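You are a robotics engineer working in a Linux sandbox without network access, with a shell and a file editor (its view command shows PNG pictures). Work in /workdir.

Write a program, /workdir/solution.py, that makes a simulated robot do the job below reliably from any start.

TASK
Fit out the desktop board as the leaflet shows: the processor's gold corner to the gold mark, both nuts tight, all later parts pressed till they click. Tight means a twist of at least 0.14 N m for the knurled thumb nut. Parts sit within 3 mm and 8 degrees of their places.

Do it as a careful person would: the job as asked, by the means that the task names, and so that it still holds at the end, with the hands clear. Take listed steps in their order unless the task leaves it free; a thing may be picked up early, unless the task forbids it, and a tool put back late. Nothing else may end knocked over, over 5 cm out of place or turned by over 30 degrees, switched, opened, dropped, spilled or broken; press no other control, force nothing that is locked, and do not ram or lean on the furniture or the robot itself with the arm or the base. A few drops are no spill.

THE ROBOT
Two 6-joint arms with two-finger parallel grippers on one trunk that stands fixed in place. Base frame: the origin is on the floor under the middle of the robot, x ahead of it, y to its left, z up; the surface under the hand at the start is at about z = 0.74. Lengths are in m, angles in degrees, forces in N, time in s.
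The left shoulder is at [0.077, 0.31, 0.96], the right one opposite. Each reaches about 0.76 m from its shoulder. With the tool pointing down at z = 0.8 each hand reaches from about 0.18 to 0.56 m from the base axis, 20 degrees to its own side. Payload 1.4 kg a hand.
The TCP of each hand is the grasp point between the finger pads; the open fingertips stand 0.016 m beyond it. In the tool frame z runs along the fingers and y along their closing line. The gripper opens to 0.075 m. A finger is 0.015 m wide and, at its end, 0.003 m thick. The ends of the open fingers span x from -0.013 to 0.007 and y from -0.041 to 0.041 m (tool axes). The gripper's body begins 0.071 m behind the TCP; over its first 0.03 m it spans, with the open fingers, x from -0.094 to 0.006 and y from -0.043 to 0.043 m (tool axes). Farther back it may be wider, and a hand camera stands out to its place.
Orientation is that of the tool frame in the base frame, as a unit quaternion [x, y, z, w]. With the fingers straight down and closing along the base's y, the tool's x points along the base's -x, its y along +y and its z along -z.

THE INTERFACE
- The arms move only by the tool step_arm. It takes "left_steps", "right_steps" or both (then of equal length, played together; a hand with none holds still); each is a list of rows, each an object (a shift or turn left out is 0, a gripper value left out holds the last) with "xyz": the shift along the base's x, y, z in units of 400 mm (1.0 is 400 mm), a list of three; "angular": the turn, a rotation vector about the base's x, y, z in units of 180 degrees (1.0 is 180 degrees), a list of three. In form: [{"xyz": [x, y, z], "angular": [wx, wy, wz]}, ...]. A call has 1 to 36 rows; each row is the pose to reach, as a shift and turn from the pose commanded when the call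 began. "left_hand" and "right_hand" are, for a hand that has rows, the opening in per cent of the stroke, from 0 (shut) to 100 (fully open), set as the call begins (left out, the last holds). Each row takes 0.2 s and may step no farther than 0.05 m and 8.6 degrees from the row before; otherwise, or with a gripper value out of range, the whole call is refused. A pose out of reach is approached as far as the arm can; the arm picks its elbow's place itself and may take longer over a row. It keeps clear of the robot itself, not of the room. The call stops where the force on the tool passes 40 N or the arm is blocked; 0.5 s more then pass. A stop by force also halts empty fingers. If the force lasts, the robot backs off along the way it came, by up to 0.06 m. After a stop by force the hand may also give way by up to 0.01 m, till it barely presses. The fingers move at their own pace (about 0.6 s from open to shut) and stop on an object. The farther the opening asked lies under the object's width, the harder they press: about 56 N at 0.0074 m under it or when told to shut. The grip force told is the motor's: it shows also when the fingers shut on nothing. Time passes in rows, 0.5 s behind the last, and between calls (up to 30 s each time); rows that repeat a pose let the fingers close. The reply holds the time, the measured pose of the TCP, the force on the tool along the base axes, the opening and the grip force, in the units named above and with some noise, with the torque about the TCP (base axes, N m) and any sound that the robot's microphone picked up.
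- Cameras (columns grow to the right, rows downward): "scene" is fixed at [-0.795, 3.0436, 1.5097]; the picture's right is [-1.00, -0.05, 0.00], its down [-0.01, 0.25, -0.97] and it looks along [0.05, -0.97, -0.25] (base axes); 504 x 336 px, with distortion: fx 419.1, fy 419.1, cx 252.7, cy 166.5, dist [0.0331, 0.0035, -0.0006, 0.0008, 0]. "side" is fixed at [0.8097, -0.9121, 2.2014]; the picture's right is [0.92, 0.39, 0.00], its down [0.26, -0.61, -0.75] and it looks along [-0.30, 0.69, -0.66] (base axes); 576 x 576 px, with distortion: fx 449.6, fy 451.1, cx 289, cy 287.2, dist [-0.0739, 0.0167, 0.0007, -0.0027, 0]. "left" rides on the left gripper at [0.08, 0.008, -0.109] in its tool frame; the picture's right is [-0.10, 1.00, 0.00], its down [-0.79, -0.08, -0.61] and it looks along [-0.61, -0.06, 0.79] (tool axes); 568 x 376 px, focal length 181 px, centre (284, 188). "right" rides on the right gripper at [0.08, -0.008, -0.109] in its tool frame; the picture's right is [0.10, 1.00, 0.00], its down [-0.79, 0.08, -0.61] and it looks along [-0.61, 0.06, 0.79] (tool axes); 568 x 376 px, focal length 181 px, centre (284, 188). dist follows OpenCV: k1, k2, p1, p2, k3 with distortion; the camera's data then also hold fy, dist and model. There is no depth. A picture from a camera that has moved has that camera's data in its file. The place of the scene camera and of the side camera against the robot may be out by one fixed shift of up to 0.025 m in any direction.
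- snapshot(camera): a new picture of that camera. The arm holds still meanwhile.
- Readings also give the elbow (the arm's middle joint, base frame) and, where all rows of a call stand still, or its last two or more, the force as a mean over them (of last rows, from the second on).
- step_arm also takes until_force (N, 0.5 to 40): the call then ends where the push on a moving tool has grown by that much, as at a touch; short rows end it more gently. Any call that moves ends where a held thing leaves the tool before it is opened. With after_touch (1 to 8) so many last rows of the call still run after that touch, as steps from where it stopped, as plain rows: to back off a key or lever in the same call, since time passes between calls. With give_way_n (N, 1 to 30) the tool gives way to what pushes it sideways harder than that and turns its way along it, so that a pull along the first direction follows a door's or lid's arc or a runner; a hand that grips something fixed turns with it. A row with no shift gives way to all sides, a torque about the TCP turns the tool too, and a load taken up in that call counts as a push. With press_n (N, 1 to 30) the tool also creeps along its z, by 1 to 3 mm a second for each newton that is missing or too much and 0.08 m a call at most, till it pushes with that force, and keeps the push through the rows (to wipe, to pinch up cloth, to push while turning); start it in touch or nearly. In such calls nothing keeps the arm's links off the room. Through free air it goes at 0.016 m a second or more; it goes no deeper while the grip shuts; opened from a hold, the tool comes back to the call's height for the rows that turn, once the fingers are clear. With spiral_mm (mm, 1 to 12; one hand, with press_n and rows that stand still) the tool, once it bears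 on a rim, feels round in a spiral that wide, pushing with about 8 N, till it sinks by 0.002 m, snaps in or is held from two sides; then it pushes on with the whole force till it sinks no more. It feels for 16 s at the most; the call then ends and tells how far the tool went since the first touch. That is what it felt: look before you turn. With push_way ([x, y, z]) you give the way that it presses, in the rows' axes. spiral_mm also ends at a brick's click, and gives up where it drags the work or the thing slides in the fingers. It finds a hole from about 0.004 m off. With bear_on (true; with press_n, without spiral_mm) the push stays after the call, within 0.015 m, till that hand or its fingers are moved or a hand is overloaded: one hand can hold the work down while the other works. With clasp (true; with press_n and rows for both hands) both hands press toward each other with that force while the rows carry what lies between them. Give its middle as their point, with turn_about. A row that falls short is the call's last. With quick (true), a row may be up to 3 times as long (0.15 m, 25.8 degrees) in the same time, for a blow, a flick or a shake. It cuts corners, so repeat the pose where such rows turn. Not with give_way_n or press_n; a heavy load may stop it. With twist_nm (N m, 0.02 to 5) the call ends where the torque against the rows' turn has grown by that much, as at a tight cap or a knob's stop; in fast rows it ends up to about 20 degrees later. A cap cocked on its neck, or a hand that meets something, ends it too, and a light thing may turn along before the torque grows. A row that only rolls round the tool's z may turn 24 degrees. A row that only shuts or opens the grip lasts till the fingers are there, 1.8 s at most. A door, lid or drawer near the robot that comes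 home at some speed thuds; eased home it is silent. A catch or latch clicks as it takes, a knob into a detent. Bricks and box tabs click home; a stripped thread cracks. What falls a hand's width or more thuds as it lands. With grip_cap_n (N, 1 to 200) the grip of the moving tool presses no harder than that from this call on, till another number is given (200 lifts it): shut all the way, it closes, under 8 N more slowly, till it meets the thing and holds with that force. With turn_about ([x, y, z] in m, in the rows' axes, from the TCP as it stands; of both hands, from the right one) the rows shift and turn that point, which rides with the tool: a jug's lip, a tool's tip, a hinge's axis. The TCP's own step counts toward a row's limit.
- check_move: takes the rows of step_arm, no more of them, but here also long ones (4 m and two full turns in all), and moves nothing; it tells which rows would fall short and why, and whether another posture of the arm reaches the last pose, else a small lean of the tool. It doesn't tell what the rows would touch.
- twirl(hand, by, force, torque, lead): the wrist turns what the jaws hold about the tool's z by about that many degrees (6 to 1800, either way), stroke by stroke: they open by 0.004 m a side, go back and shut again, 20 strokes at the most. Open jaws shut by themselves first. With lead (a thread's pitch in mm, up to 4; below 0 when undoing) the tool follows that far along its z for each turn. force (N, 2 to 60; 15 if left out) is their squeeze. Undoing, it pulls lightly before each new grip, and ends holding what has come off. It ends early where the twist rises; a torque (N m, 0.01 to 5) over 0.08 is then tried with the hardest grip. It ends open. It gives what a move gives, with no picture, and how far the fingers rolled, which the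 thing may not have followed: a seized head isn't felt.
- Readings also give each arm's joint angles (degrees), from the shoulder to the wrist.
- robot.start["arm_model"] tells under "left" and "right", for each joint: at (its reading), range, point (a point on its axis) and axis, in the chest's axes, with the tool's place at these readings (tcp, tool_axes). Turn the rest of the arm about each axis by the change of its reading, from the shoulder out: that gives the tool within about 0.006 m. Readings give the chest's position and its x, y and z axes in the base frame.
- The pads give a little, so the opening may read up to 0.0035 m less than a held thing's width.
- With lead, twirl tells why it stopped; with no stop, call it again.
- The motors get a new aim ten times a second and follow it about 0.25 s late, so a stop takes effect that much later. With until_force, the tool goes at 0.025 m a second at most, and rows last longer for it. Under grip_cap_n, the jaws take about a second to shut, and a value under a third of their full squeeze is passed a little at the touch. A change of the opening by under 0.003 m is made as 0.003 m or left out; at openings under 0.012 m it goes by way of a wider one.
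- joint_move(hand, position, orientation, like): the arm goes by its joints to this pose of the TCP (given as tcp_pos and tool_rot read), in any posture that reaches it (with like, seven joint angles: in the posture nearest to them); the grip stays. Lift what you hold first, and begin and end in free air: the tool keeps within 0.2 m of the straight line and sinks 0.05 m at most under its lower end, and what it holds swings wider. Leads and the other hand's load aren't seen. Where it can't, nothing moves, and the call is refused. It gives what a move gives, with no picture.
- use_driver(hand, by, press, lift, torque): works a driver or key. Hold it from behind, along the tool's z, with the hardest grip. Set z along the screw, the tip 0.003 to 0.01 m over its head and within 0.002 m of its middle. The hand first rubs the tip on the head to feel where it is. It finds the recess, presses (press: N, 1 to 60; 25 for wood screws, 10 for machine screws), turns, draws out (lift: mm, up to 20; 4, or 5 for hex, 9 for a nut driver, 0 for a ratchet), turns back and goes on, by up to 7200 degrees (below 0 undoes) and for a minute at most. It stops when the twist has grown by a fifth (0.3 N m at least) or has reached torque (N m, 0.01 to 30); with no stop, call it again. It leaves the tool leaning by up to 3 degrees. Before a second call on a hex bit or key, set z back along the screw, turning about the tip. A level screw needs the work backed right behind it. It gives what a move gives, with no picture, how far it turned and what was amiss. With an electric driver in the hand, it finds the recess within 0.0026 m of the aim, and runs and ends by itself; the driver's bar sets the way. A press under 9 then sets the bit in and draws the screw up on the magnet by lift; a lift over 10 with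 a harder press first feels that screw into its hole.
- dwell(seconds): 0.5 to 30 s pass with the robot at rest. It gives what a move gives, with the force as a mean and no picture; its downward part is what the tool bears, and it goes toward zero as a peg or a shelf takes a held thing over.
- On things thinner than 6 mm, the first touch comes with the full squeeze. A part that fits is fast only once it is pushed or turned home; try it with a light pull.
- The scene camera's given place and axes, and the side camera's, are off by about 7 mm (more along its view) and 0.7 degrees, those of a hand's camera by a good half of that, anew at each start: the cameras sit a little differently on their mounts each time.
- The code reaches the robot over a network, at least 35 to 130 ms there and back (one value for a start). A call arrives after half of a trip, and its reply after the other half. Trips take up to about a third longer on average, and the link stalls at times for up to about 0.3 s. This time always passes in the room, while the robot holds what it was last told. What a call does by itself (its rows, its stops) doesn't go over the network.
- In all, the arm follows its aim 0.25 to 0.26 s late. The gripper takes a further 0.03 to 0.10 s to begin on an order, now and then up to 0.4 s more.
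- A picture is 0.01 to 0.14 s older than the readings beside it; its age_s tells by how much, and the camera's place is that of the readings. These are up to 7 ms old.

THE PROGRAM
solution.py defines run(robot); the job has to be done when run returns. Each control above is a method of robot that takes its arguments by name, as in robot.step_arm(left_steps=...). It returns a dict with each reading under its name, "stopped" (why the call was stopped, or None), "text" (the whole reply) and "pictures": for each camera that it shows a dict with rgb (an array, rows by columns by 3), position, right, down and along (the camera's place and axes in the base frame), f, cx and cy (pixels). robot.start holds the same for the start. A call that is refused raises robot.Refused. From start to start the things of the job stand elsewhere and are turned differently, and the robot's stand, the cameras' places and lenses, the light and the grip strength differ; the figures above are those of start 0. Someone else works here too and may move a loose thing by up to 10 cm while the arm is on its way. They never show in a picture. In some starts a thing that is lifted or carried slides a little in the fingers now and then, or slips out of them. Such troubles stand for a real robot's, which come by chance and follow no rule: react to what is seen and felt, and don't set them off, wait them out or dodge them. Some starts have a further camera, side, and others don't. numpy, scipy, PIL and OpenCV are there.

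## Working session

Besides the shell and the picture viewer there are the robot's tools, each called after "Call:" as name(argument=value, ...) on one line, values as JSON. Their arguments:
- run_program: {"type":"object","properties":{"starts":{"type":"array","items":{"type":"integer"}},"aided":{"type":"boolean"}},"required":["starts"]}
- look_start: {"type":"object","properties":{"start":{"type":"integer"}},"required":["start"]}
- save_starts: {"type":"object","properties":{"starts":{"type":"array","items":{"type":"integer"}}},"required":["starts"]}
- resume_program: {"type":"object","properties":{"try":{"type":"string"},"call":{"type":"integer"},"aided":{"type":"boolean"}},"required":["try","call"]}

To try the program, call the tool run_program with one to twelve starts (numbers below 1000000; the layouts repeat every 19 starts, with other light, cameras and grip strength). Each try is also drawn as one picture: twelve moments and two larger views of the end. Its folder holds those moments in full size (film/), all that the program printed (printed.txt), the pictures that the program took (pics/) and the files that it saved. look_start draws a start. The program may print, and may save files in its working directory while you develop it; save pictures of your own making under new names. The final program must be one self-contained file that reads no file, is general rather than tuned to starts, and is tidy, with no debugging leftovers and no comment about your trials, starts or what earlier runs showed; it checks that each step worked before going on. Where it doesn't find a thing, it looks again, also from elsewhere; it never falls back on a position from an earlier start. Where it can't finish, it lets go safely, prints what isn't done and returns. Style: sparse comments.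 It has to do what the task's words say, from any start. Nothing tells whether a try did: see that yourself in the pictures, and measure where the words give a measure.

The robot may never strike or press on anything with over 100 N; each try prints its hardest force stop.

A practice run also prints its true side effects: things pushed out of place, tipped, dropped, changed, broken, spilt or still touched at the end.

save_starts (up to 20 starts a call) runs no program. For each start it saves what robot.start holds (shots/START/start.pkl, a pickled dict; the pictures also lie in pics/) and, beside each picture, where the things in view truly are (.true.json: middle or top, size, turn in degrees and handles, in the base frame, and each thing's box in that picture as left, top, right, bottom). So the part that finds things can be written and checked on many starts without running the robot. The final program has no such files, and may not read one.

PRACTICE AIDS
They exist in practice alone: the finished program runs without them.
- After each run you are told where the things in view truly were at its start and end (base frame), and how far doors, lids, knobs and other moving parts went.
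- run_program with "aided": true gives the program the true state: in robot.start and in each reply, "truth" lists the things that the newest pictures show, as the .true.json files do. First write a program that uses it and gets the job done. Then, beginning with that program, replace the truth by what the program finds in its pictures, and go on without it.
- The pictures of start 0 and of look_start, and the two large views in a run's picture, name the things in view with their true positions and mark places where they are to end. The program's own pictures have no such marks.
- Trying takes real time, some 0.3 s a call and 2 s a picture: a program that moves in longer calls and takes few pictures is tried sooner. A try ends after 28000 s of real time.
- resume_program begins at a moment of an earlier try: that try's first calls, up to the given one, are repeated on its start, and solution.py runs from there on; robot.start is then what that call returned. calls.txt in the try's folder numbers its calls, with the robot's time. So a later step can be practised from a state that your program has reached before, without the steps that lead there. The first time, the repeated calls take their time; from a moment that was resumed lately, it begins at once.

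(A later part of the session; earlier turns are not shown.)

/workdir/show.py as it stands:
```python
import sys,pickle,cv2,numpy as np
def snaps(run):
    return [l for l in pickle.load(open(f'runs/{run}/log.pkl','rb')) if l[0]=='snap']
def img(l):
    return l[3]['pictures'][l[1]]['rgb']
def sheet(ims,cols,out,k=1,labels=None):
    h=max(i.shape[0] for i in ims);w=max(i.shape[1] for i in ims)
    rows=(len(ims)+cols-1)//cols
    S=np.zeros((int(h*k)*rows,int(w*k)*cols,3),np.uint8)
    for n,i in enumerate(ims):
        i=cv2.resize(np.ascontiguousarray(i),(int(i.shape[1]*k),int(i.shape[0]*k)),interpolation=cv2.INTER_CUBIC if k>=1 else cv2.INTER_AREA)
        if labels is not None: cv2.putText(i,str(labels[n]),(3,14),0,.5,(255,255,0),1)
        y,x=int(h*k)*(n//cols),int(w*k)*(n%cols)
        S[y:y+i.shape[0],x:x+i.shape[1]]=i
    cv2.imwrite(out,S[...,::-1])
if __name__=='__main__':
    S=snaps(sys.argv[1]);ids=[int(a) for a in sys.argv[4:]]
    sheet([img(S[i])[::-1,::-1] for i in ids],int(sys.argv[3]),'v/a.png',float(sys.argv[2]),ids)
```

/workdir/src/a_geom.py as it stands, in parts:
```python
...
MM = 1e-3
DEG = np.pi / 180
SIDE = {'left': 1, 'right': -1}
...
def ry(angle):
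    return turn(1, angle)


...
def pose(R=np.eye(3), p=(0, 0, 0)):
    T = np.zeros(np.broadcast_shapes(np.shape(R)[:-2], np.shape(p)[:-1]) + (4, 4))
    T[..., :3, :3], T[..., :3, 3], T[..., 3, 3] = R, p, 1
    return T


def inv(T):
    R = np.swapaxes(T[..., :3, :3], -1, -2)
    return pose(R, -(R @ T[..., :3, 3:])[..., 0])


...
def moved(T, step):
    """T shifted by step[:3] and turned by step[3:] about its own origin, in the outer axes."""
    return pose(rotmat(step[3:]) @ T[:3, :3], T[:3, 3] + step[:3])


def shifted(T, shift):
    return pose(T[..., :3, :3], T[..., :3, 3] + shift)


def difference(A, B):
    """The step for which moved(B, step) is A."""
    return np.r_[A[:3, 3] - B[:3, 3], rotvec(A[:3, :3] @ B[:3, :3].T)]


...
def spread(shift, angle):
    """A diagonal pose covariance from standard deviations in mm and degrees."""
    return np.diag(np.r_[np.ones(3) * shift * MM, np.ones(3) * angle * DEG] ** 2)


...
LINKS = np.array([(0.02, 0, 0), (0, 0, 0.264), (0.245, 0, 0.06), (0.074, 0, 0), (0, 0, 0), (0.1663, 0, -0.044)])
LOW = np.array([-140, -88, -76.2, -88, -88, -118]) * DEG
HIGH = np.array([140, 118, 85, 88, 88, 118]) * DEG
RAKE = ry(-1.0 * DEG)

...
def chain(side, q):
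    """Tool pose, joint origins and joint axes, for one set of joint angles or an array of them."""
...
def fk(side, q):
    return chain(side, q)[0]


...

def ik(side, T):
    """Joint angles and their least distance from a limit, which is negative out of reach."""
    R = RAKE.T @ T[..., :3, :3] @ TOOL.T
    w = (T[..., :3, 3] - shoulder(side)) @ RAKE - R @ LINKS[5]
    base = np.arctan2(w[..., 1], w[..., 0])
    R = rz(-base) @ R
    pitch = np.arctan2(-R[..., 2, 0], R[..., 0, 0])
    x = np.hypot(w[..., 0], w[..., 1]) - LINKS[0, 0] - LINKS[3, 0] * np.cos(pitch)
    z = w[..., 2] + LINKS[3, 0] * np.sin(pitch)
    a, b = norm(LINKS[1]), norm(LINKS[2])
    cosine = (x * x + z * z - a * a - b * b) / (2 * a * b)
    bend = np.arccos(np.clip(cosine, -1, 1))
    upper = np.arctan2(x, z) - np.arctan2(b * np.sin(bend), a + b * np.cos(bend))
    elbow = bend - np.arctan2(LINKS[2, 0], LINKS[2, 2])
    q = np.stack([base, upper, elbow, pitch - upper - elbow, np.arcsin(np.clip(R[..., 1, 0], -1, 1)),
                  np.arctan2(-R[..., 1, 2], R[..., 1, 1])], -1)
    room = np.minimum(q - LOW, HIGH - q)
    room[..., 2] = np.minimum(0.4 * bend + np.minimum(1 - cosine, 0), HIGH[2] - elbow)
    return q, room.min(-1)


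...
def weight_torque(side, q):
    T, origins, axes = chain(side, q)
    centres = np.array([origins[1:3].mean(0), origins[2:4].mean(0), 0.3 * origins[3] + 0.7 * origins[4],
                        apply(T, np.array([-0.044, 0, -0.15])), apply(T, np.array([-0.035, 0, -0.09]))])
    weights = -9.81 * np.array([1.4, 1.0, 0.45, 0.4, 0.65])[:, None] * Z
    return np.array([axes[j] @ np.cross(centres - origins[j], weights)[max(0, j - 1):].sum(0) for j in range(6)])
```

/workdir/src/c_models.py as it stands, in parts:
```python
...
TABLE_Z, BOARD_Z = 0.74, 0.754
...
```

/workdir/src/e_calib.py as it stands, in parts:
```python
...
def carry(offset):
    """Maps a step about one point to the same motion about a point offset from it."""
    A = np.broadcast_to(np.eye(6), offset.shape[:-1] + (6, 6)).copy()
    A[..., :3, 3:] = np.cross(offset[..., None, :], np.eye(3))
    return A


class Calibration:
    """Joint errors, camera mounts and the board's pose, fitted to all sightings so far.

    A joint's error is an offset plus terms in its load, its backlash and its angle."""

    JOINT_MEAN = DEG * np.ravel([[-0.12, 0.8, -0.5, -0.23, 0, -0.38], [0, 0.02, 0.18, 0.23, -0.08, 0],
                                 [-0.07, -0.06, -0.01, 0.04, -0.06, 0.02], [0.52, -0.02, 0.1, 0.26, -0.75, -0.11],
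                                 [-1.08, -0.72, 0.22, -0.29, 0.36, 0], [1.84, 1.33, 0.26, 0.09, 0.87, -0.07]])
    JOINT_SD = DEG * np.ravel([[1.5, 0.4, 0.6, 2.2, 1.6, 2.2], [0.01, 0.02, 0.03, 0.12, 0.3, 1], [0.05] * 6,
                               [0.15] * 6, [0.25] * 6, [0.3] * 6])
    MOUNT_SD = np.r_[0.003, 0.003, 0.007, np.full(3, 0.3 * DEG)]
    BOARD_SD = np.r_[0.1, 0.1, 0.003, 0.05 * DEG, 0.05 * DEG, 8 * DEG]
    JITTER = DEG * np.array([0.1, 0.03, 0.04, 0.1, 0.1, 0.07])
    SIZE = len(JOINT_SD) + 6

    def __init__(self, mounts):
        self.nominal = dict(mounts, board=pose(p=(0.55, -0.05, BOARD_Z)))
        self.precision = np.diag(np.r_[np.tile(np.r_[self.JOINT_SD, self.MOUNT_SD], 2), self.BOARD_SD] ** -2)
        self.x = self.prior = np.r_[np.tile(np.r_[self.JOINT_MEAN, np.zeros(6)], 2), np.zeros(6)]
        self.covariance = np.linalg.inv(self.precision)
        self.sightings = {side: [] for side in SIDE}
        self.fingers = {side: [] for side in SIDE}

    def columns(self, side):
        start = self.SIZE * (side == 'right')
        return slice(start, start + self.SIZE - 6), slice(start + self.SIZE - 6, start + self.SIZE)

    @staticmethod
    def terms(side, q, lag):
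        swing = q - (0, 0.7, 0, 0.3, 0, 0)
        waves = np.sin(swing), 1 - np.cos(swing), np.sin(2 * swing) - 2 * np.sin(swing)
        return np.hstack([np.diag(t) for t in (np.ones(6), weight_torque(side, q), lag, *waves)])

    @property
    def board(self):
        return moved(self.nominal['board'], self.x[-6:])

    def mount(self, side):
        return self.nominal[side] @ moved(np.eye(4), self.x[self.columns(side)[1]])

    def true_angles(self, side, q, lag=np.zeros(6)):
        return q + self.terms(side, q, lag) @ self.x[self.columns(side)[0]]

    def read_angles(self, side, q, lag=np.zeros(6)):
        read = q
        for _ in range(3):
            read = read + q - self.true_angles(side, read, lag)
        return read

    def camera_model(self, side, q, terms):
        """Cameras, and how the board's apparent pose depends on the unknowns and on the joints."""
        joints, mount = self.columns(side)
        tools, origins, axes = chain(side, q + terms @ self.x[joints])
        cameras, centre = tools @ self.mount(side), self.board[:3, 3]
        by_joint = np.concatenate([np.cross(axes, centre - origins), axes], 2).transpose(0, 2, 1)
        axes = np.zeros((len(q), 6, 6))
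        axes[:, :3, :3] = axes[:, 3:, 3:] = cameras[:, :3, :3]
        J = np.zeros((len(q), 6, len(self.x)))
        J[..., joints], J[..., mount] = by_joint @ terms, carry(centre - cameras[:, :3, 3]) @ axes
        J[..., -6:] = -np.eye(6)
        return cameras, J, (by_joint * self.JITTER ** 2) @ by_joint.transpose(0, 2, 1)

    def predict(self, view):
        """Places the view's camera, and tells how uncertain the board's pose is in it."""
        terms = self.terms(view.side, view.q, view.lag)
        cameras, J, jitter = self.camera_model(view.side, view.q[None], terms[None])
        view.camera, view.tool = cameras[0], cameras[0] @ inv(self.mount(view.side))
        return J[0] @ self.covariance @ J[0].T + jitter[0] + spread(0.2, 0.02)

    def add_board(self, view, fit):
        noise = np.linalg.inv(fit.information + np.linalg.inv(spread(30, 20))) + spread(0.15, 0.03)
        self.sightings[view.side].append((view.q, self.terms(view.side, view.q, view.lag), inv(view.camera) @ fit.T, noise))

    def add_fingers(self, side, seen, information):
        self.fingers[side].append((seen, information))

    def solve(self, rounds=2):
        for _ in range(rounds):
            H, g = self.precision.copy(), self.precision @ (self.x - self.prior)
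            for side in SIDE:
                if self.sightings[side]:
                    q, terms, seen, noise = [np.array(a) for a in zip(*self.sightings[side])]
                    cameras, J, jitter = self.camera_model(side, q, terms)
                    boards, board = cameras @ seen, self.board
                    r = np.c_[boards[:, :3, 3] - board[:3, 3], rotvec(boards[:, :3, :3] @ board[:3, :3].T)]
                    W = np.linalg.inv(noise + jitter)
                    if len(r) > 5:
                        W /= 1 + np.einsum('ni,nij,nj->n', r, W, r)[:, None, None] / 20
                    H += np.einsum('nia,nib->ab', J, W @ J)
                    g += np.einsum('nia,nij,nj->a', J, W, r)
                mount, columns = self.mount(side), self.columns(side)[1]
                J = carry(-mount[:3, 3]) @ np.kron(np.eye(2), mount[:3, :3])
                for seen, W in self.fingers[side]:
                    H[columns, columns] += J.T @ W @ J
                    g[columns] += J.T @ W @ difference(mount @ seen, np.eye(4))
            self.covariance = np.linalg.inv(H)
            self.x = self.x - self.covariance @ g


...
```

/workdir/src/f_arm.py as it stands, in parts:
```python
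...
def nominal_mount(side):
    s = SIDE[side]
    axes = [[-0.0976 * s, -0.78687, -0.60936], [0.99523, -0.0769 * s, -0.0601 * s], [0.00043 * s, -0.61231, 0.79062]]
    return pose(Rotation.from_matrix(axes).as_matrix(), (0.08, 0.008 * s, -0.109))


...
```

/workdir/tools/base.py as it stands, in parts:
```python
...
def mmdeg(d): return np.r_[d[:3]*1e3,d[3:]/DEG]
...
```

```bash
cd /workdir; cat xlib.py x5.py; cat t46.py; ls v | head -50
```

```text
E_POS=np.array([.3,1.4,.8,.95,1.0,.85])*DEG;E_NEG=-np.array([.35,1.6,1.0,.9,.85,.8])*DEG
KP=np.array([66,66,66,30,9,9.]);MID=(E_POS+E_NEG)/2
class Lab:
    def __init__(s,robot):
        s.robot=robot;s.arms={k:Arm(robot,k) for k in SIDE};s.cal=Calibration({k:nominal_mount(k) for k in SIDE});s.V=[];s.held={k:None for k in SIDE};s.seated=[]
    def tool(s,a): return fk(a.side,s.cal.true_angles(a.side,a.q,a.lag))
    def Q(s,a,T,lag=np.zeros(6)):
        q,room=ik(a.side,T);assert room.min()>0,('reach',room);return s.cal.read_angles(a.side,q,lag)
    def say(s,a):
        t=extra(a.reply)
        t=' | '.join(x for x in t.split(' | ') if 'allow a turn' not in x)
        if t: print('   !!',s.robot.n,t)
    def go(s,a,T,pace=1,**kw):
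        q=s.Q(a,T);d=q-a.q;q=q+np.where(d>.3*DEG,E_POS,np.where(d<-.3*DEG,E_NEG,0));a.play(a.ramp(a.aim,q,pace)+[q],**kw);s.say(a)
    def line(s,a,T,step=.006,**kw):
        T0=s.tool(a);d=difference(T,T0);n=max(2,int(max(norm(d[:3])/step,norm(d[3:])/(3*DEG))))
        qs=[a.q]+[s.Q(a,moved(T0,d*(k+1)/n))+(a.q-s.Q(a,T0))*(1-(k+1)/n) for k in range(n)];path=[];e=a.aim-a.q
        for p,q in zip(qs,qs[1:]):
            w=np.clip(abs(q-p)/(.05*DEG),0,1);e=e+w*(np.where(q>p,E_POS,E_NEG)-e)*.8;path.append(q+e)
        a.play(path+path[-1:],**kw);s.say(a)
    def look(s,a,add=True,tag='',board=True):
        cal=s.cal;v=a.picture();v.n=s.robot.n;cov=cal.predict(v);sd=np.sqrt(np.diag(cov));mt=cal.mount(a.side)
        mask=lambda th:cv2.dilate((render(th,cal.mount(a.side),(0,0,WIDTH,HEIGHT),1)[3]>=0).astype(np.uint8),np.ones((5,5)))
        if not s.held[a.side] and v.opening>.02 and len(cal.fingers[a.side])<6:
            v.blocked[232:]=1;cam=v.camera;v.camera=mt;f=Fit(fingers(v.opening),np.eye(4),spread(8,.8),[v],rounds=(1,1) if cal.fingers[a.side] else (3,2,1,1))
            if f.share>.6: cal.add_fingers(a.side,inv(mt)@f.T,np.linalg.inv(np.linalg.inv(f.information+np.linalg.inv(spread(30,5)))+spread(.2,.2)));cal.solve();cov=cal.predict(v)
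            else: v.camera=cam
        v.blocked=mask([(palm(v.opening),np.eye(4))]);v.hand=[(fingers(v.opening),v.tool)]
        v.board=cal.board;v.fit=None
        if board:
            oth=v.hand+([(s.held[a.side][0],v.tool@s.held[a.side][1])] if s.held[a.side] else [])+[(m,cal.board@T) for m,T in s.seated]
            if not cal.sightings[v.side]:
                cand=search_board(v)[:2]+[cal.board];f=max([Fit(BOARD,cal.board,cov,[v],oth,rounds=(3,2,2,1,1),start=T) for T in cand],key=lambda f:f.share)
            else: f=Fit(BOARD,cal.board,cov*(4 if add else 30),[v],oth,rounds=(2,1,1) if sd[:3].max()>.002 or not add else (1,1))
            (print if not tag or f.share<.55 else lambda *a:0)(s.robot.n,tag,'d',mmdeg(difference(f.T,cal.board)),'share %.2f n %d'%(f.share,f.count))
            if f.share>.5:
                v.fit=f;rel=inv(f.T)@v.camera
                if add: cal.add_board(v,f);cal.solve(3)
                v.camera=cal.board@rel;v.tool=v.camera@inv(cal.mount(a.side));v.hand=[(v.hand[0][0],v.tool)];v.board=cal.board
        s.V.append(dict(plain(v),blocked=None,hand=None,fit=None,tag=tag,held=s.held[a.side] and s.held[a.side][1]));return v
    def inhand(s,a,v,sd=(1.5,2),rounds=(1,1)):
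        m,G=s.held[a.side];A=np.kron(np.eye(2),v.tool[:3,:3]);cov=A@spread(np.array([1,.3,1])*sd[0],np.array([.3,1,.3])*sd[1])@A.T
        f=Fit(m,v.tool@G,cov,[v],v.hand+[(BOARD,v.board)]+[(k,v.board@T) for k,T in s.seated],rounds=rounds)
        G2=inv(v.tool)@f.T;v.note='inhand %s sh %.2f'%(mmdeg(difference(G2,G)),f.share);s.held[a.side]=(m,G2);return f.T
    def drive(s,a,path,**kw):
        full=[];last=a.aim
        for q in path: full+=a.ramp(last,q);last=q
        a.play(full,**kw);s.say(a)
    def hover(s,a,qg,up,which=np.ones(6,bool),sg=np.array([1,1,1,-1,1,1]),amount=np.array([1,2.5,2,2,1.5,1.5])*DEG):
        """run-up to qg with joint 2 held back by up; returns the miss"""
        if not hasattr(a,'e'): a.e=np.where(sg>0,E_POS,E_NEG)
        g=qg-np.array([0,up,0,0,0,0]);back=np.where(sg>0,E_NEG,E_POS)
        if not which[2]: amount=amount*[1,0,1,1,1,1]
        rest=a.q+MID*0;p0=np.where(which,g-sg*amount+back,rest);p1=np.where(which,g-sg*amount+a.e,rest);p2=np.where(which,g+a.e,rest)
        s.drive(a,[p0,p0]+list(np.linspace(p1,p2,6))+[p2]);miss=g-a.q;a.e=a.e+.5*np.where(which,miss,0);return miss
    def lateral(s,a,qg,point):
        J=jacobian(a.side,qg,point);d=J@(a.q-qg);return d-J[:,1]*d[2]/J[2,1]
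    def approach(s,a,T,point,up=.012,tol=.0005,tries=5,qg=None):
        qg=s.Q(a,T,np.array([1,1,1,-1,1,1])) if qg is None else qg;J=jacobian(a.side,qg,point);up=up/abs(J[2,1]);which=np.ones(6,bool);goal=qg.copy();out=[]
        for k in range(tries):
            s.hover(a,goal,up,which);d=s.lateral(a,qg,point);out.append(mmdeg(d)[:2].round(1).tolist())
            if norm(d[:2])<tol: break
            A=(J-np.outer(J[:,1],J[2]/J[2,1]))[:2,3:5];dq=-np.linalg.solve(A,d[:2]);which=np.zeros(6,bool);which[3:5]=norm(A.T)*abs(dq)>tol*.6
            goal=a.q.copy();goal[3:5]+=dq
        print('    approach',out,'rot',(d[3:]/DEG).round(1),'height %.1f'%((J@(a.q-qg))[2]*1e3));return qg
    def descend(s,a,qg,over=0,step=.3*DEG):
        q=a.q.copy();e=E_POS[1];path=[]
        for x in np.r_[np.arange(q[1],qg[1]+over,step),qg[1]+over]: p=q.copy();p[1]=x+e;path.append(p)
        s.drive(a,path+path[-1:])
    def push(s,a,q,F,point,rows=4,M=(0,0,0),**kw):
        J=jacobian(a.side,q,point);e=J.T@np.r_[F,M]/KP;s.drive(a,list(np.linspace(a.aim,q+e,rows+1)[1:])+[q+e]*2,**kw)
    def survey(s,a):
        k=-SIDE[a.side]
        s.go(a,pose(pointing(15*k*DEG,30*DEG),(.44,-.12*k-.02*(k<0),.95)));s.look(a)
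        for y,t,r,p in((45,10,-50,(.46,-.10,.90)),(10,45,20,(.58,-.12,.89)),(30,15,80,(.45,-.13,.91)),(70,35,0,(.47,-.02,.88)),(20,-5,-20,(.42,-.12,.87))):
            s.go(a,pose(pointing(y*k*DEG,t*DEG,r*k*DEG),(p[0],p[1]*k-.04*(k<0),p[2])));s.look(a)
    def grip(s,a,o,**kw): a.play([a.aim]*4,opening=o,**kw);s.say(a);print('    grip',a.opening,a.reply[a.side+'_finger_force'])
def save(L,name='state'): V=L.V;L.V=[];dump(L,name+'.pkl');L.V=V;dump((V,LOG),'log.pkl');print('saved',name,L.robot.n)
def resume(robot,path):
    L=undump(path);L.robot=Spy(robot,L.robot)
    for a in L.arms.values(): a.robot=L.robot
    return L
PARK={s:ik(s,pose(pointing(35*SIDE[s]*DEG),(.27,.45*SIDE[s],.98)))[0] for s in SIDE}
def viewpoint(L,a,terrain,target,distance):
    radial=np.arctan2(*(target-shoulder(a.side))[1::-1]);mt=L.cal.mount(a.side)
    yaw,tilt,off,far=[g.ravel() for g in np.meshgrid(np.arange(-30,31,15)*DEG,np.arange(-20,56,5)*DEG,np.arange(5,36,5)*DEG,[1,1.15,1.3,1.5])]
    R=pointing(radial+yaw,tilt);sight=np.einsum('nij,nj->ni',R,np.c_[-np.sin(off),0*off,np.cos(off)])
    T=pose(R,target-sight*(distance*far)[:,None]-R@mt[:3,3]);q,room=ik(a.side,T)
    cost=(1+sight[:,2])*3+(far-1)*2+((off-15*DEG)/(20*DEG))**2*.4+abs(yaw)*.1
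    ok=np.flatnonzero(room>5*DEG);ok=ok[np.argsort(cost[ok])][:400];ok=ok[terrain.clearance(T[ok],hand_points(.075))>.007]
    return T[ok[0]]
def run(robot):
    robot=Spy(robot);L=Lab(robot);cal=L.cal;PL=[]
    for a in L.arms.values():
        def play(path,opening=None,a=a,f=a.play,**kw):
            q0,a0=a.q,a.aim;r=f(path,opening,**kw);PL.append((a.side,q0,a0,np.array(path),a.q,a.force));return r
        a.play=play
    try:
        a=L.arms['left'];a.play(a.ramp(a.aim,PARK['left']))
        for side in('right','left'):
            a=L.arms[side];k=-SIDE[side]
            L.go(a,pose(pointing(15*k*DEG,25*DEG),(.44,-.05-.09*k,.95)));L.look(a,tag='first');b=cal.board[:3,3]
            for y,t,r,p in((45,10,-50,(-.07,-.07,.90)),(10,45,20,(.05,-.09,.90)),(30,15,80,(-.08,-.10,.91)),(60,35,0,(-.06,0,.89))):
                T=pose(pointing(y*k*DEG,t*DEG,r*k*DEG),(b[0]+p[0],b[1]+p[1]*k,p[2]))
                while ik(side,T)[1]<5*DEG: T=shifted(T,.03*(shoulder(side)-T[:3,3])*[1,1,0])
                L.go(a,T);L.look(a,tag='cal')
            ter=Terrain([(Model([box((170,400),600,(0,300),WHITE)]),cal.board)],.84)
            for x,y in((-.17,.10),(-.16,.33),(.10,.37),(.12,.2)):
                L.go(a,viewpoint(L,a,ter,apply(cal.board,np.array([x,-y*k,-.01])),.24));L.look(a,tag='area')
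            a.play(a.ramp(a.aim,PARK[side]))
        print('board',cal.board[:3,3]*1e3,rotvec(cal.board[:3,:3])/DEG)
    finally:
        for a in L.arms.values(): del a.play
        save(L);pickle.dump(PL,open('plays.pkl','wb'))
exec(open('tools/base.py').read())
kinds=[k for st in leaflet() for k in st];out=[]
def draw(sc,cal,V,pitch=.001):
    x,y=(-.26,.28),(-.5,.44);m=mosaic(cal,V,x,y,-.006,pitch,3);m=gam(m,.8)
    def px(c): l=apply(inv(cal.board),c);return np.int32(np.c_[y[1]-l[:,1],x[1]-l[:,0]]/pitch*4)
    for md,T in sc.pads+sc.walls:
        for c in md.hulls: cv2.polylines(m,[cv2.convexHull(px(apply(T,c)))],True,(0,255,255),1,shift=2)
    for p in sc.parts:
        if p.T is not None:
            for c in p.model.hulls[:4]: cv2.polylines(m,[cv2.convexHull(px(apply(p.T,c)))],True,(255,255,0),1,shift=2)
            cv2.putText(m,p.kind.name[:4]+''.join(n[0] for n,R in p.kind.rests.items() if R[2]@p.T[2,:3]>.8).upper(),tuple(px(p.middle[None])[0]//4+(10,-10)),0,.45,(255,255,255),1)
    return m
for s in map(int,sys.argv[1:]):
    cal,V=data(s);t=time.time();sc=Scene(cal.board,kinds,V);t1=time.time();sc.check_homes();sc.find([p for p in sc.parts if p.T is None],V)
    print(s,'t %.1f %.1f'%(t1-t,time.time()-t1),' '.join(p.kind.name[:4]+('%.2f'%p.found[1] if p.T is not None else '--------') for p in sc.parts))
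    out.append(draw(sc,cal,V))
    if len(sys.argv)<4: out.append(cv2.resize(np.dstack([np.uint8(sc.debug[60:260,70:400][::-1,::-1]*255)]*3),out[0].shape[1::-1]))
while len(out)%2: out.append(out[0]*0)
cv2.imwrite('v/a.png',np.vstack([np.hstack(out[i:i+2]) for i in range(0,len(out),2)])[...,::-1])
006_right.png
009_right.png
020_left.png
022_left.png
024_left.png
a.png
b.png
c.png
leaflet.png
mosaic8.png
```

View /workdir/v/leaflet.png

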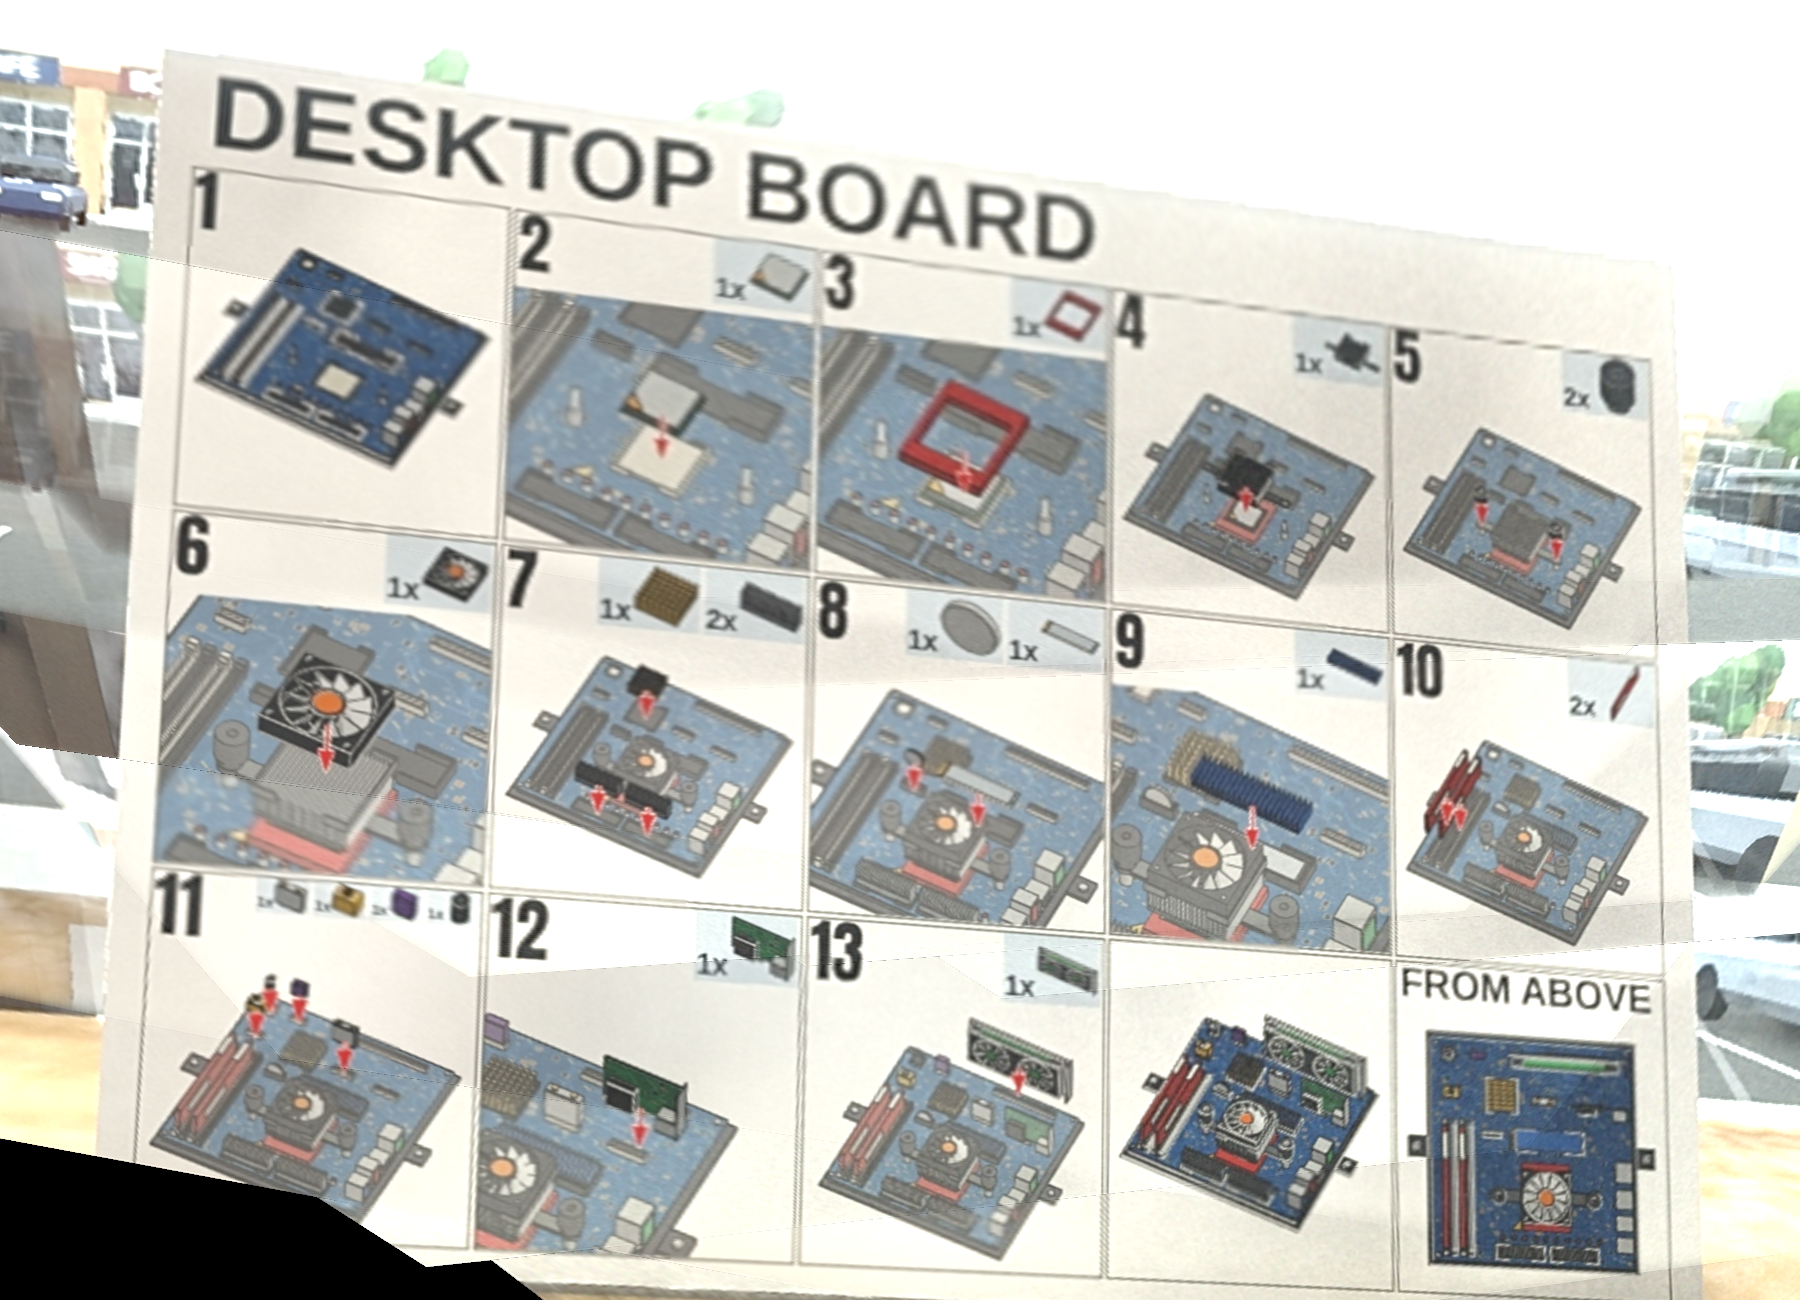

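```bash
cd /workdir; python3 t46.py 0 5 9 14
```

```text
0 t 1.7 8.9 proc0.04 sock0.99 cool0.24 thum0.36 thum0.28 fan0.67 squa0.49 long0.73 long0.66 cloc-0.37 stic0.35 driv0.77 memo0.82 memo0.54 secu0.71 buzz0.76 star0.65 wire0.87 netw0.79 vide0.17
5 t 1.4 9.5 proc0.06 sock0.98 cool0.28 thum0.76 thum0.47 fan0.66 squa0.82 long0.71 long0.40 cloc0.40 stic0.24 driv0.75 memo0.81 memo0.59 secu0.76 buzz0.66 star0.87 wire0.49 netw0.74 vide0.42
9 t 1.6 9.4 proc-0.06 sock0.98 cool0.43 thum0.44 thum0.43 fan-------- squa0.89 long0.53 long0.49 cloc-0.36 stic0.29 driv0.78 memo0.75 memo0.67 secu0.66 buzz0.41 star0.74 wire0.85 netw0.74 vide0.50
14 t 1.5 10.4 proc0.05 sock0.96 cool0.70 thum0.22 thum-------- fan0.41 squa0.81 long0.35 long-------- cloc0.42 stic0.43 driv0.77 memo0.77 memo0.60 secu0.79 buzz0.65 star0.85 wire0.46 netw0.76 vide0.46
```

View /workdir/v/a.png

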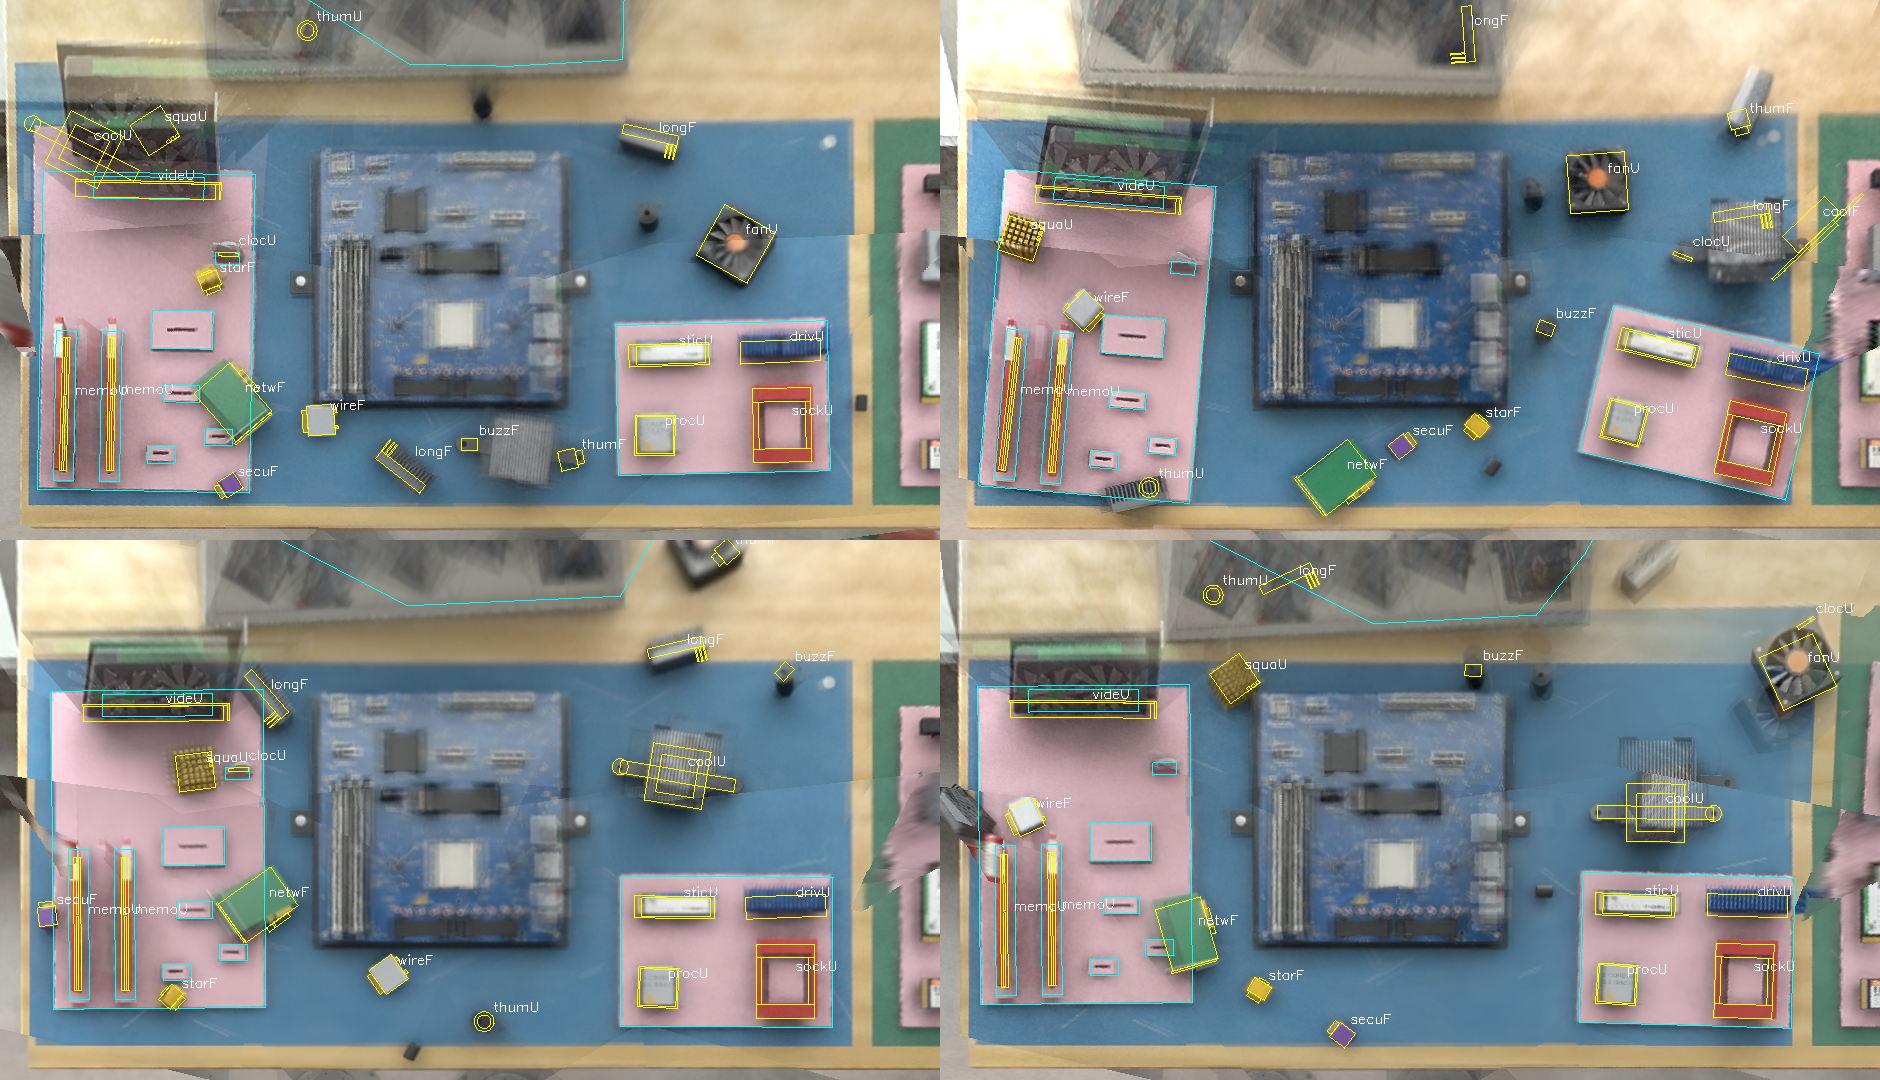

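```bash
cd /workdir; mkdir -p dev/old_t; mv t[0-9].py t1[0-9].py t2[0-9].py t3[0-9].py t4[0-5].py t4[7-9].py x[1-4].py dev/old_t/; cp -r src dev/src_c7
python3 - <<'EOF'
import re
p='src/a_geom.py';s=open(p).read()
s=s.replace("LOW = np.array([-140, -88, -76.2, -88, -88, -118]) * DEG","LOW = np.array([-140, -88, -60, -88, -88, -118]) * DEG")
s=s.replace("RAKE = ry(-1.0 * DEG)","RAKE = ry(-0.95 * DEG)")
s=s.replace('''def ik(side, T):
    """Joint angles and their least distance from a limit, which is negative out of reach."""''','''def ik(side, T, error=np.zeros(6)):
    """Joint angles, and how far their readings are from the nearest limit, which is negative out of reach."""''')
s=s.replace('''    elbow = bend - np.arctan2(LINKS[2, 0], LINKS[2, 2])
''','''    straight = np.arctan2(LINKS[2, 0], LINKS[2, 2])
    elbow = bend - straight
''')
s=s.replace('''    room = np.minimum(q - LOW, HIGH - q)
    room[..., 2] = np.minimum(0.4 * bend + np.minimum(1 - cosine, 0), HIGH[2] - elbow)
''','''    room = np.minimum(q - error - LOW, HIGH + error - q)
    room[..., 2] = np.minimum(np.cos(LOW[2] + error[2] + straight) - cosine, HIGH[2] + error[2] - elbow)
''')
open(p,'w').write(s)
p='src/e_calib.py';s=open(p).read()
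a=s.index('class Calibration:');b=s.index('    def add_board(')
s=s[:a]+'''class Calibration:
    """Joint errors, the arms' bases, the camera mounts and the board's pose, fitted to all sightings so far.

    A joint's error is an offset plus terms in its load, its backlash and its angle."""

    JOINT_MEAN = DEG * np.ravel([[0.03, 0.73, -0.51, -0.3, 0, -0.4], [0, 0.01, 0.18, 0.22, -0.08, -0.03],
                                 [-0.07, -0.06, -0.01, 0.03, -0.06, 0.03], [0.53, -0.04, 0.1, 0.27, -0.76, -0.12],
                                 [-1.14, -0.72, 0.22, -0.29, 0.36, 0], [1.83, 1.33, 0.32, 0.12, 0.87, -0.07]])
    JOINT_SD = DEG * np.ravel([[0.15, 0.2, 0.15, 0.2, 0.2, 0.2], [0.01, 0.01, 0.015, 0.05, 0.1, 0.2], [0.025] * 6,
                               [0.1] * 6, [0.12] * 6, [0.15] * 6])
    # Each row is one cause of error, with its share in the six offsets (degrees) and in the base's place (mm).
    CAUSES = np.array([[0.06, -0.06, 0.24, 2.2, 0, 0, 9.9, -0.8, -0.7], [-0.43, -0.12, 0.06, 0, 1.5, 0, 0, -1.2, 0],
                       [0, 0, 0.04, 0, 0, 2.2, 0.25, -1, 0.3], [0, 0, 0.3, 0, 0, 0, 1.6, 0, 0.4]])
    BASE_MEAN, BASE_SD = np.array([[0.4, 0.8, 1], [0.7, 1, 0.9]]) * MM
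    MOUNT_SD = np.r_[0.003, 0.003, 0.007, np.full(3, 0.3 * DEG)]
    BOARD_SD = np.r_[0.1, 0.1, 0.002, 0.05 * DEG, 0.05 * DEG, 8 * DEG]
    JITTER = DEG * np.array([0.08, 0.03, 0.04, 0.08, 0.08, 0.07])
    SIZE = len(JOINT_SD) + 9

    def __init__(self, mounts):
        self.nominal = dict(mounts, board=pose(p=(0.54, -0.05, BOARD_Z)))
        self.covariance = np.diag(np.r_[np.tile(np.r_[self.JOINT_SD, self.BASE_SD, self.MOUNT_SD], 2), self.BOARD_SD] ** 2)
        for side in SIDE:
            joints, base, _ = self.columns(side)
            causes = np.zeros((len(self.CAUSES), len(self.covariance)))
            causes[:, joints][:, :6], causes[:, base] = self.CAUSES[:, :6] * DEG, self.CAUSES[:, 6:] * MM
            self.covariance += causes.T @ causes
        self.precision = np.linalg.inv(self.covariance)
        self.x = self.prior = np.r_[np.tile(np.r_[self.JOINT_MEAN, self.BASE_MEAN, np.zeros(6)], 2), np.zeros(6)]
        self.sightings = {side: [] for side in SIDE}
        self.fingers = {side: [] for side in SIDE}

    def columns(self, side):
        end = self.SIZE * (1 + (side == 'right'))
        return slice(end - self.SIZE, end - 9), slice(end - 9, end - 6), slice(end - 6, end)

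    @staticmethod
    def terms(side, q, lag):
        swing = q - (0, 0.7, 0, 0.3, 0, 0)
        waves = np.sin(swing), 1 - np.cos(swing), np.sin(2 * swing) - 2 * np.sin(swing)
        return np.hstack([np.diag(t) for t in (np.ones(6), weight_torque(side, q), lag, *waves)])

    @property
    def board(self):
        return moved(self.nominal['board'], self.x[-6:])

    def base(self, side):
        return self.x[self.columns(side)[1]]

    def mount(self, side):
        return self.nominal[side] @ moved(np.eye(4), self.x[self.columns(side)[2]])

    def error(self, side, q, lag=np.zeros(6)):
        return self.terms(side, q, lag) @ self.x[self.columns(side)[0]]

    def tool(self, side, q, lag=np.zeros(6)):
        """Where the tool truly is at these readings."""
        return shifted(fk(side, q + self.error(side, q, lag)), self.base(side))

    def reach(self, side, T):
        """Roughly the readings at which the tool has these poses, and the room to their limits."""
        error = self.error(side, DEG * np.array([0, 45, -20, 40, 0, 0]))
        q, room = ik(side, shifted(T, -self.base(side)), error)
        return q - error, room

    def readings(self, side, T, lag=np.zeros(6)):
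        true = q = ik(side, shifted(T, -self.base(side)))[0]
        for _ in range(3):
            q = true - self.error(side, q, lag)
        return q

    def camera_model(self, side, q, terms):
        """Cameras, and how the board's apparent pose depends on the unknowns and on the joints."""
        joints, base, mount = self.columns(side)
        tools, origins, axes = chain(side, q + terms @ self.x[joints])
        cameras, centre = shifted(tools, self.x[base]) @ self.mount(side), self.board[:3, 3]
        by_joint = np.concatenate([np.cross(axes, centre - self.x[base] - origins), axes], 2).transpose(0, 2, 1)
        axes = np.zeros((len(q), 6, 6))
        axes[:, :3, :3] = axes[:, 3:, 3:] = cameras[:, :3, :3]
        J = np.zeros((len(q), 6, len(self.x)))
        J[..., joints], J[..., mount] = by_joint @ terms, carry(centre - cameras[:, :3, 3]) @ axes
        J[:, :3, base], J[..., -6:] = np.eye(3), -np.eye(6)
        return cameras, J, (by_joint * self.JITTER ** 2) @ by_joint.transpose(0, 2, 1)

    def predict(self, view):
        """Places the view's camera, and tells how uncertain the board's pose is in it."""
        terms = self.terms(view.side, view.q, view.lag)
        cameras, J, jitter = self.camera_model(view.side, view.q[None], terms[None])
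        view.camera, view.tool = cameras[0], cameras[0] @ inv(self.mount(view.side))
        return J[0] @ self.covariance @ J[0].T + jitter[0] + spread(0.2, 0.02)

'''+s[b:]
s=s.replace("self.mount(side), self.columns(side)[1]","self.mount(side), self.columns(side)[2]")
open(p,'w').write(s)
EOF
cat > t54.py <<'EOF'
exec(open('tools/base.py').read())
S=pickle.load(open('data/sight.pkl','rb'));D=[];L=[]
def build(s,keep=lambda side,i,q:q[2]>-55*DEG):
    cal=Calibration({k:nominal_mount(k) for k in SIDE});cal.fingers=S[s][2];cal.nominal['board']=S[s][0]
    for sd in SIDE: cal.sightings[sd]=[(q,cal.terms(sd,q,lag),seen,n) for i,(q,lag,seen,n) in enumerate(S[s][1][sd]) if keep(sd,i,q)]
    cal.solve(5);return cal
if __name__=='__main__':
  for s in range(19):
    cal=build(s);D.append(mmdeg(difference(cal.board,S[s][0])))
    cal=build(s,lambda sd,i,q:i<3 and q[2]>-55*DEG)
    for sd in SIDE:
        for q,lag,seen,n in S[s][1][sd][3:]:
            T=cal.tool(sd,q,lag);L.append(np.r_[q[2]/DEG,mmdeg(difference(T,cal.board@inv(seen)@inv(cal.mount(sd))))])
  print('board vs truth',np.mean(D,0),np.std(D,0));L=np.array(L)
  for lo,hi in((-70,-55),(-55,-40),(-40,-20),(-20,40)):
    m=(L[:,0]>lo)&(L[:,0]<=hi);print(lo,m.sum(),np.median(L[m,1:],0),np.median(abs(L[m,1:]-np.median(L[m,1:],0)),0)*1.48)
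EOF
python3 t54.py
```

```text
board vs truth [-0.16  0.21  0.23 -0.    0.   -0.  ] [1.38 0.6  0.68 0.03 0.03 0.27]
-70 26 [-0.35  1.09 -0.82  0.02  0.01  0.08] [1.11 1.11 1.46 0.13 0.14 0.16]
-55 44 [ 0.04 -0.29 -0.13  0.03 -0.05 -0.02] [0.77 1.25 0.94 0.11 0.21 0.18]
-40 54 [-0.44 -0.15 -0.13 -0.04 -0.05 -0.05] [0.74 1.01 0.54 0.17 0.14 0.21]
-20 94 [-0.37 -0.02 -0.17 -0.03 -0.1  -0.03] [0.63 0.84 0.47 0.14 0.16 0.18]
```

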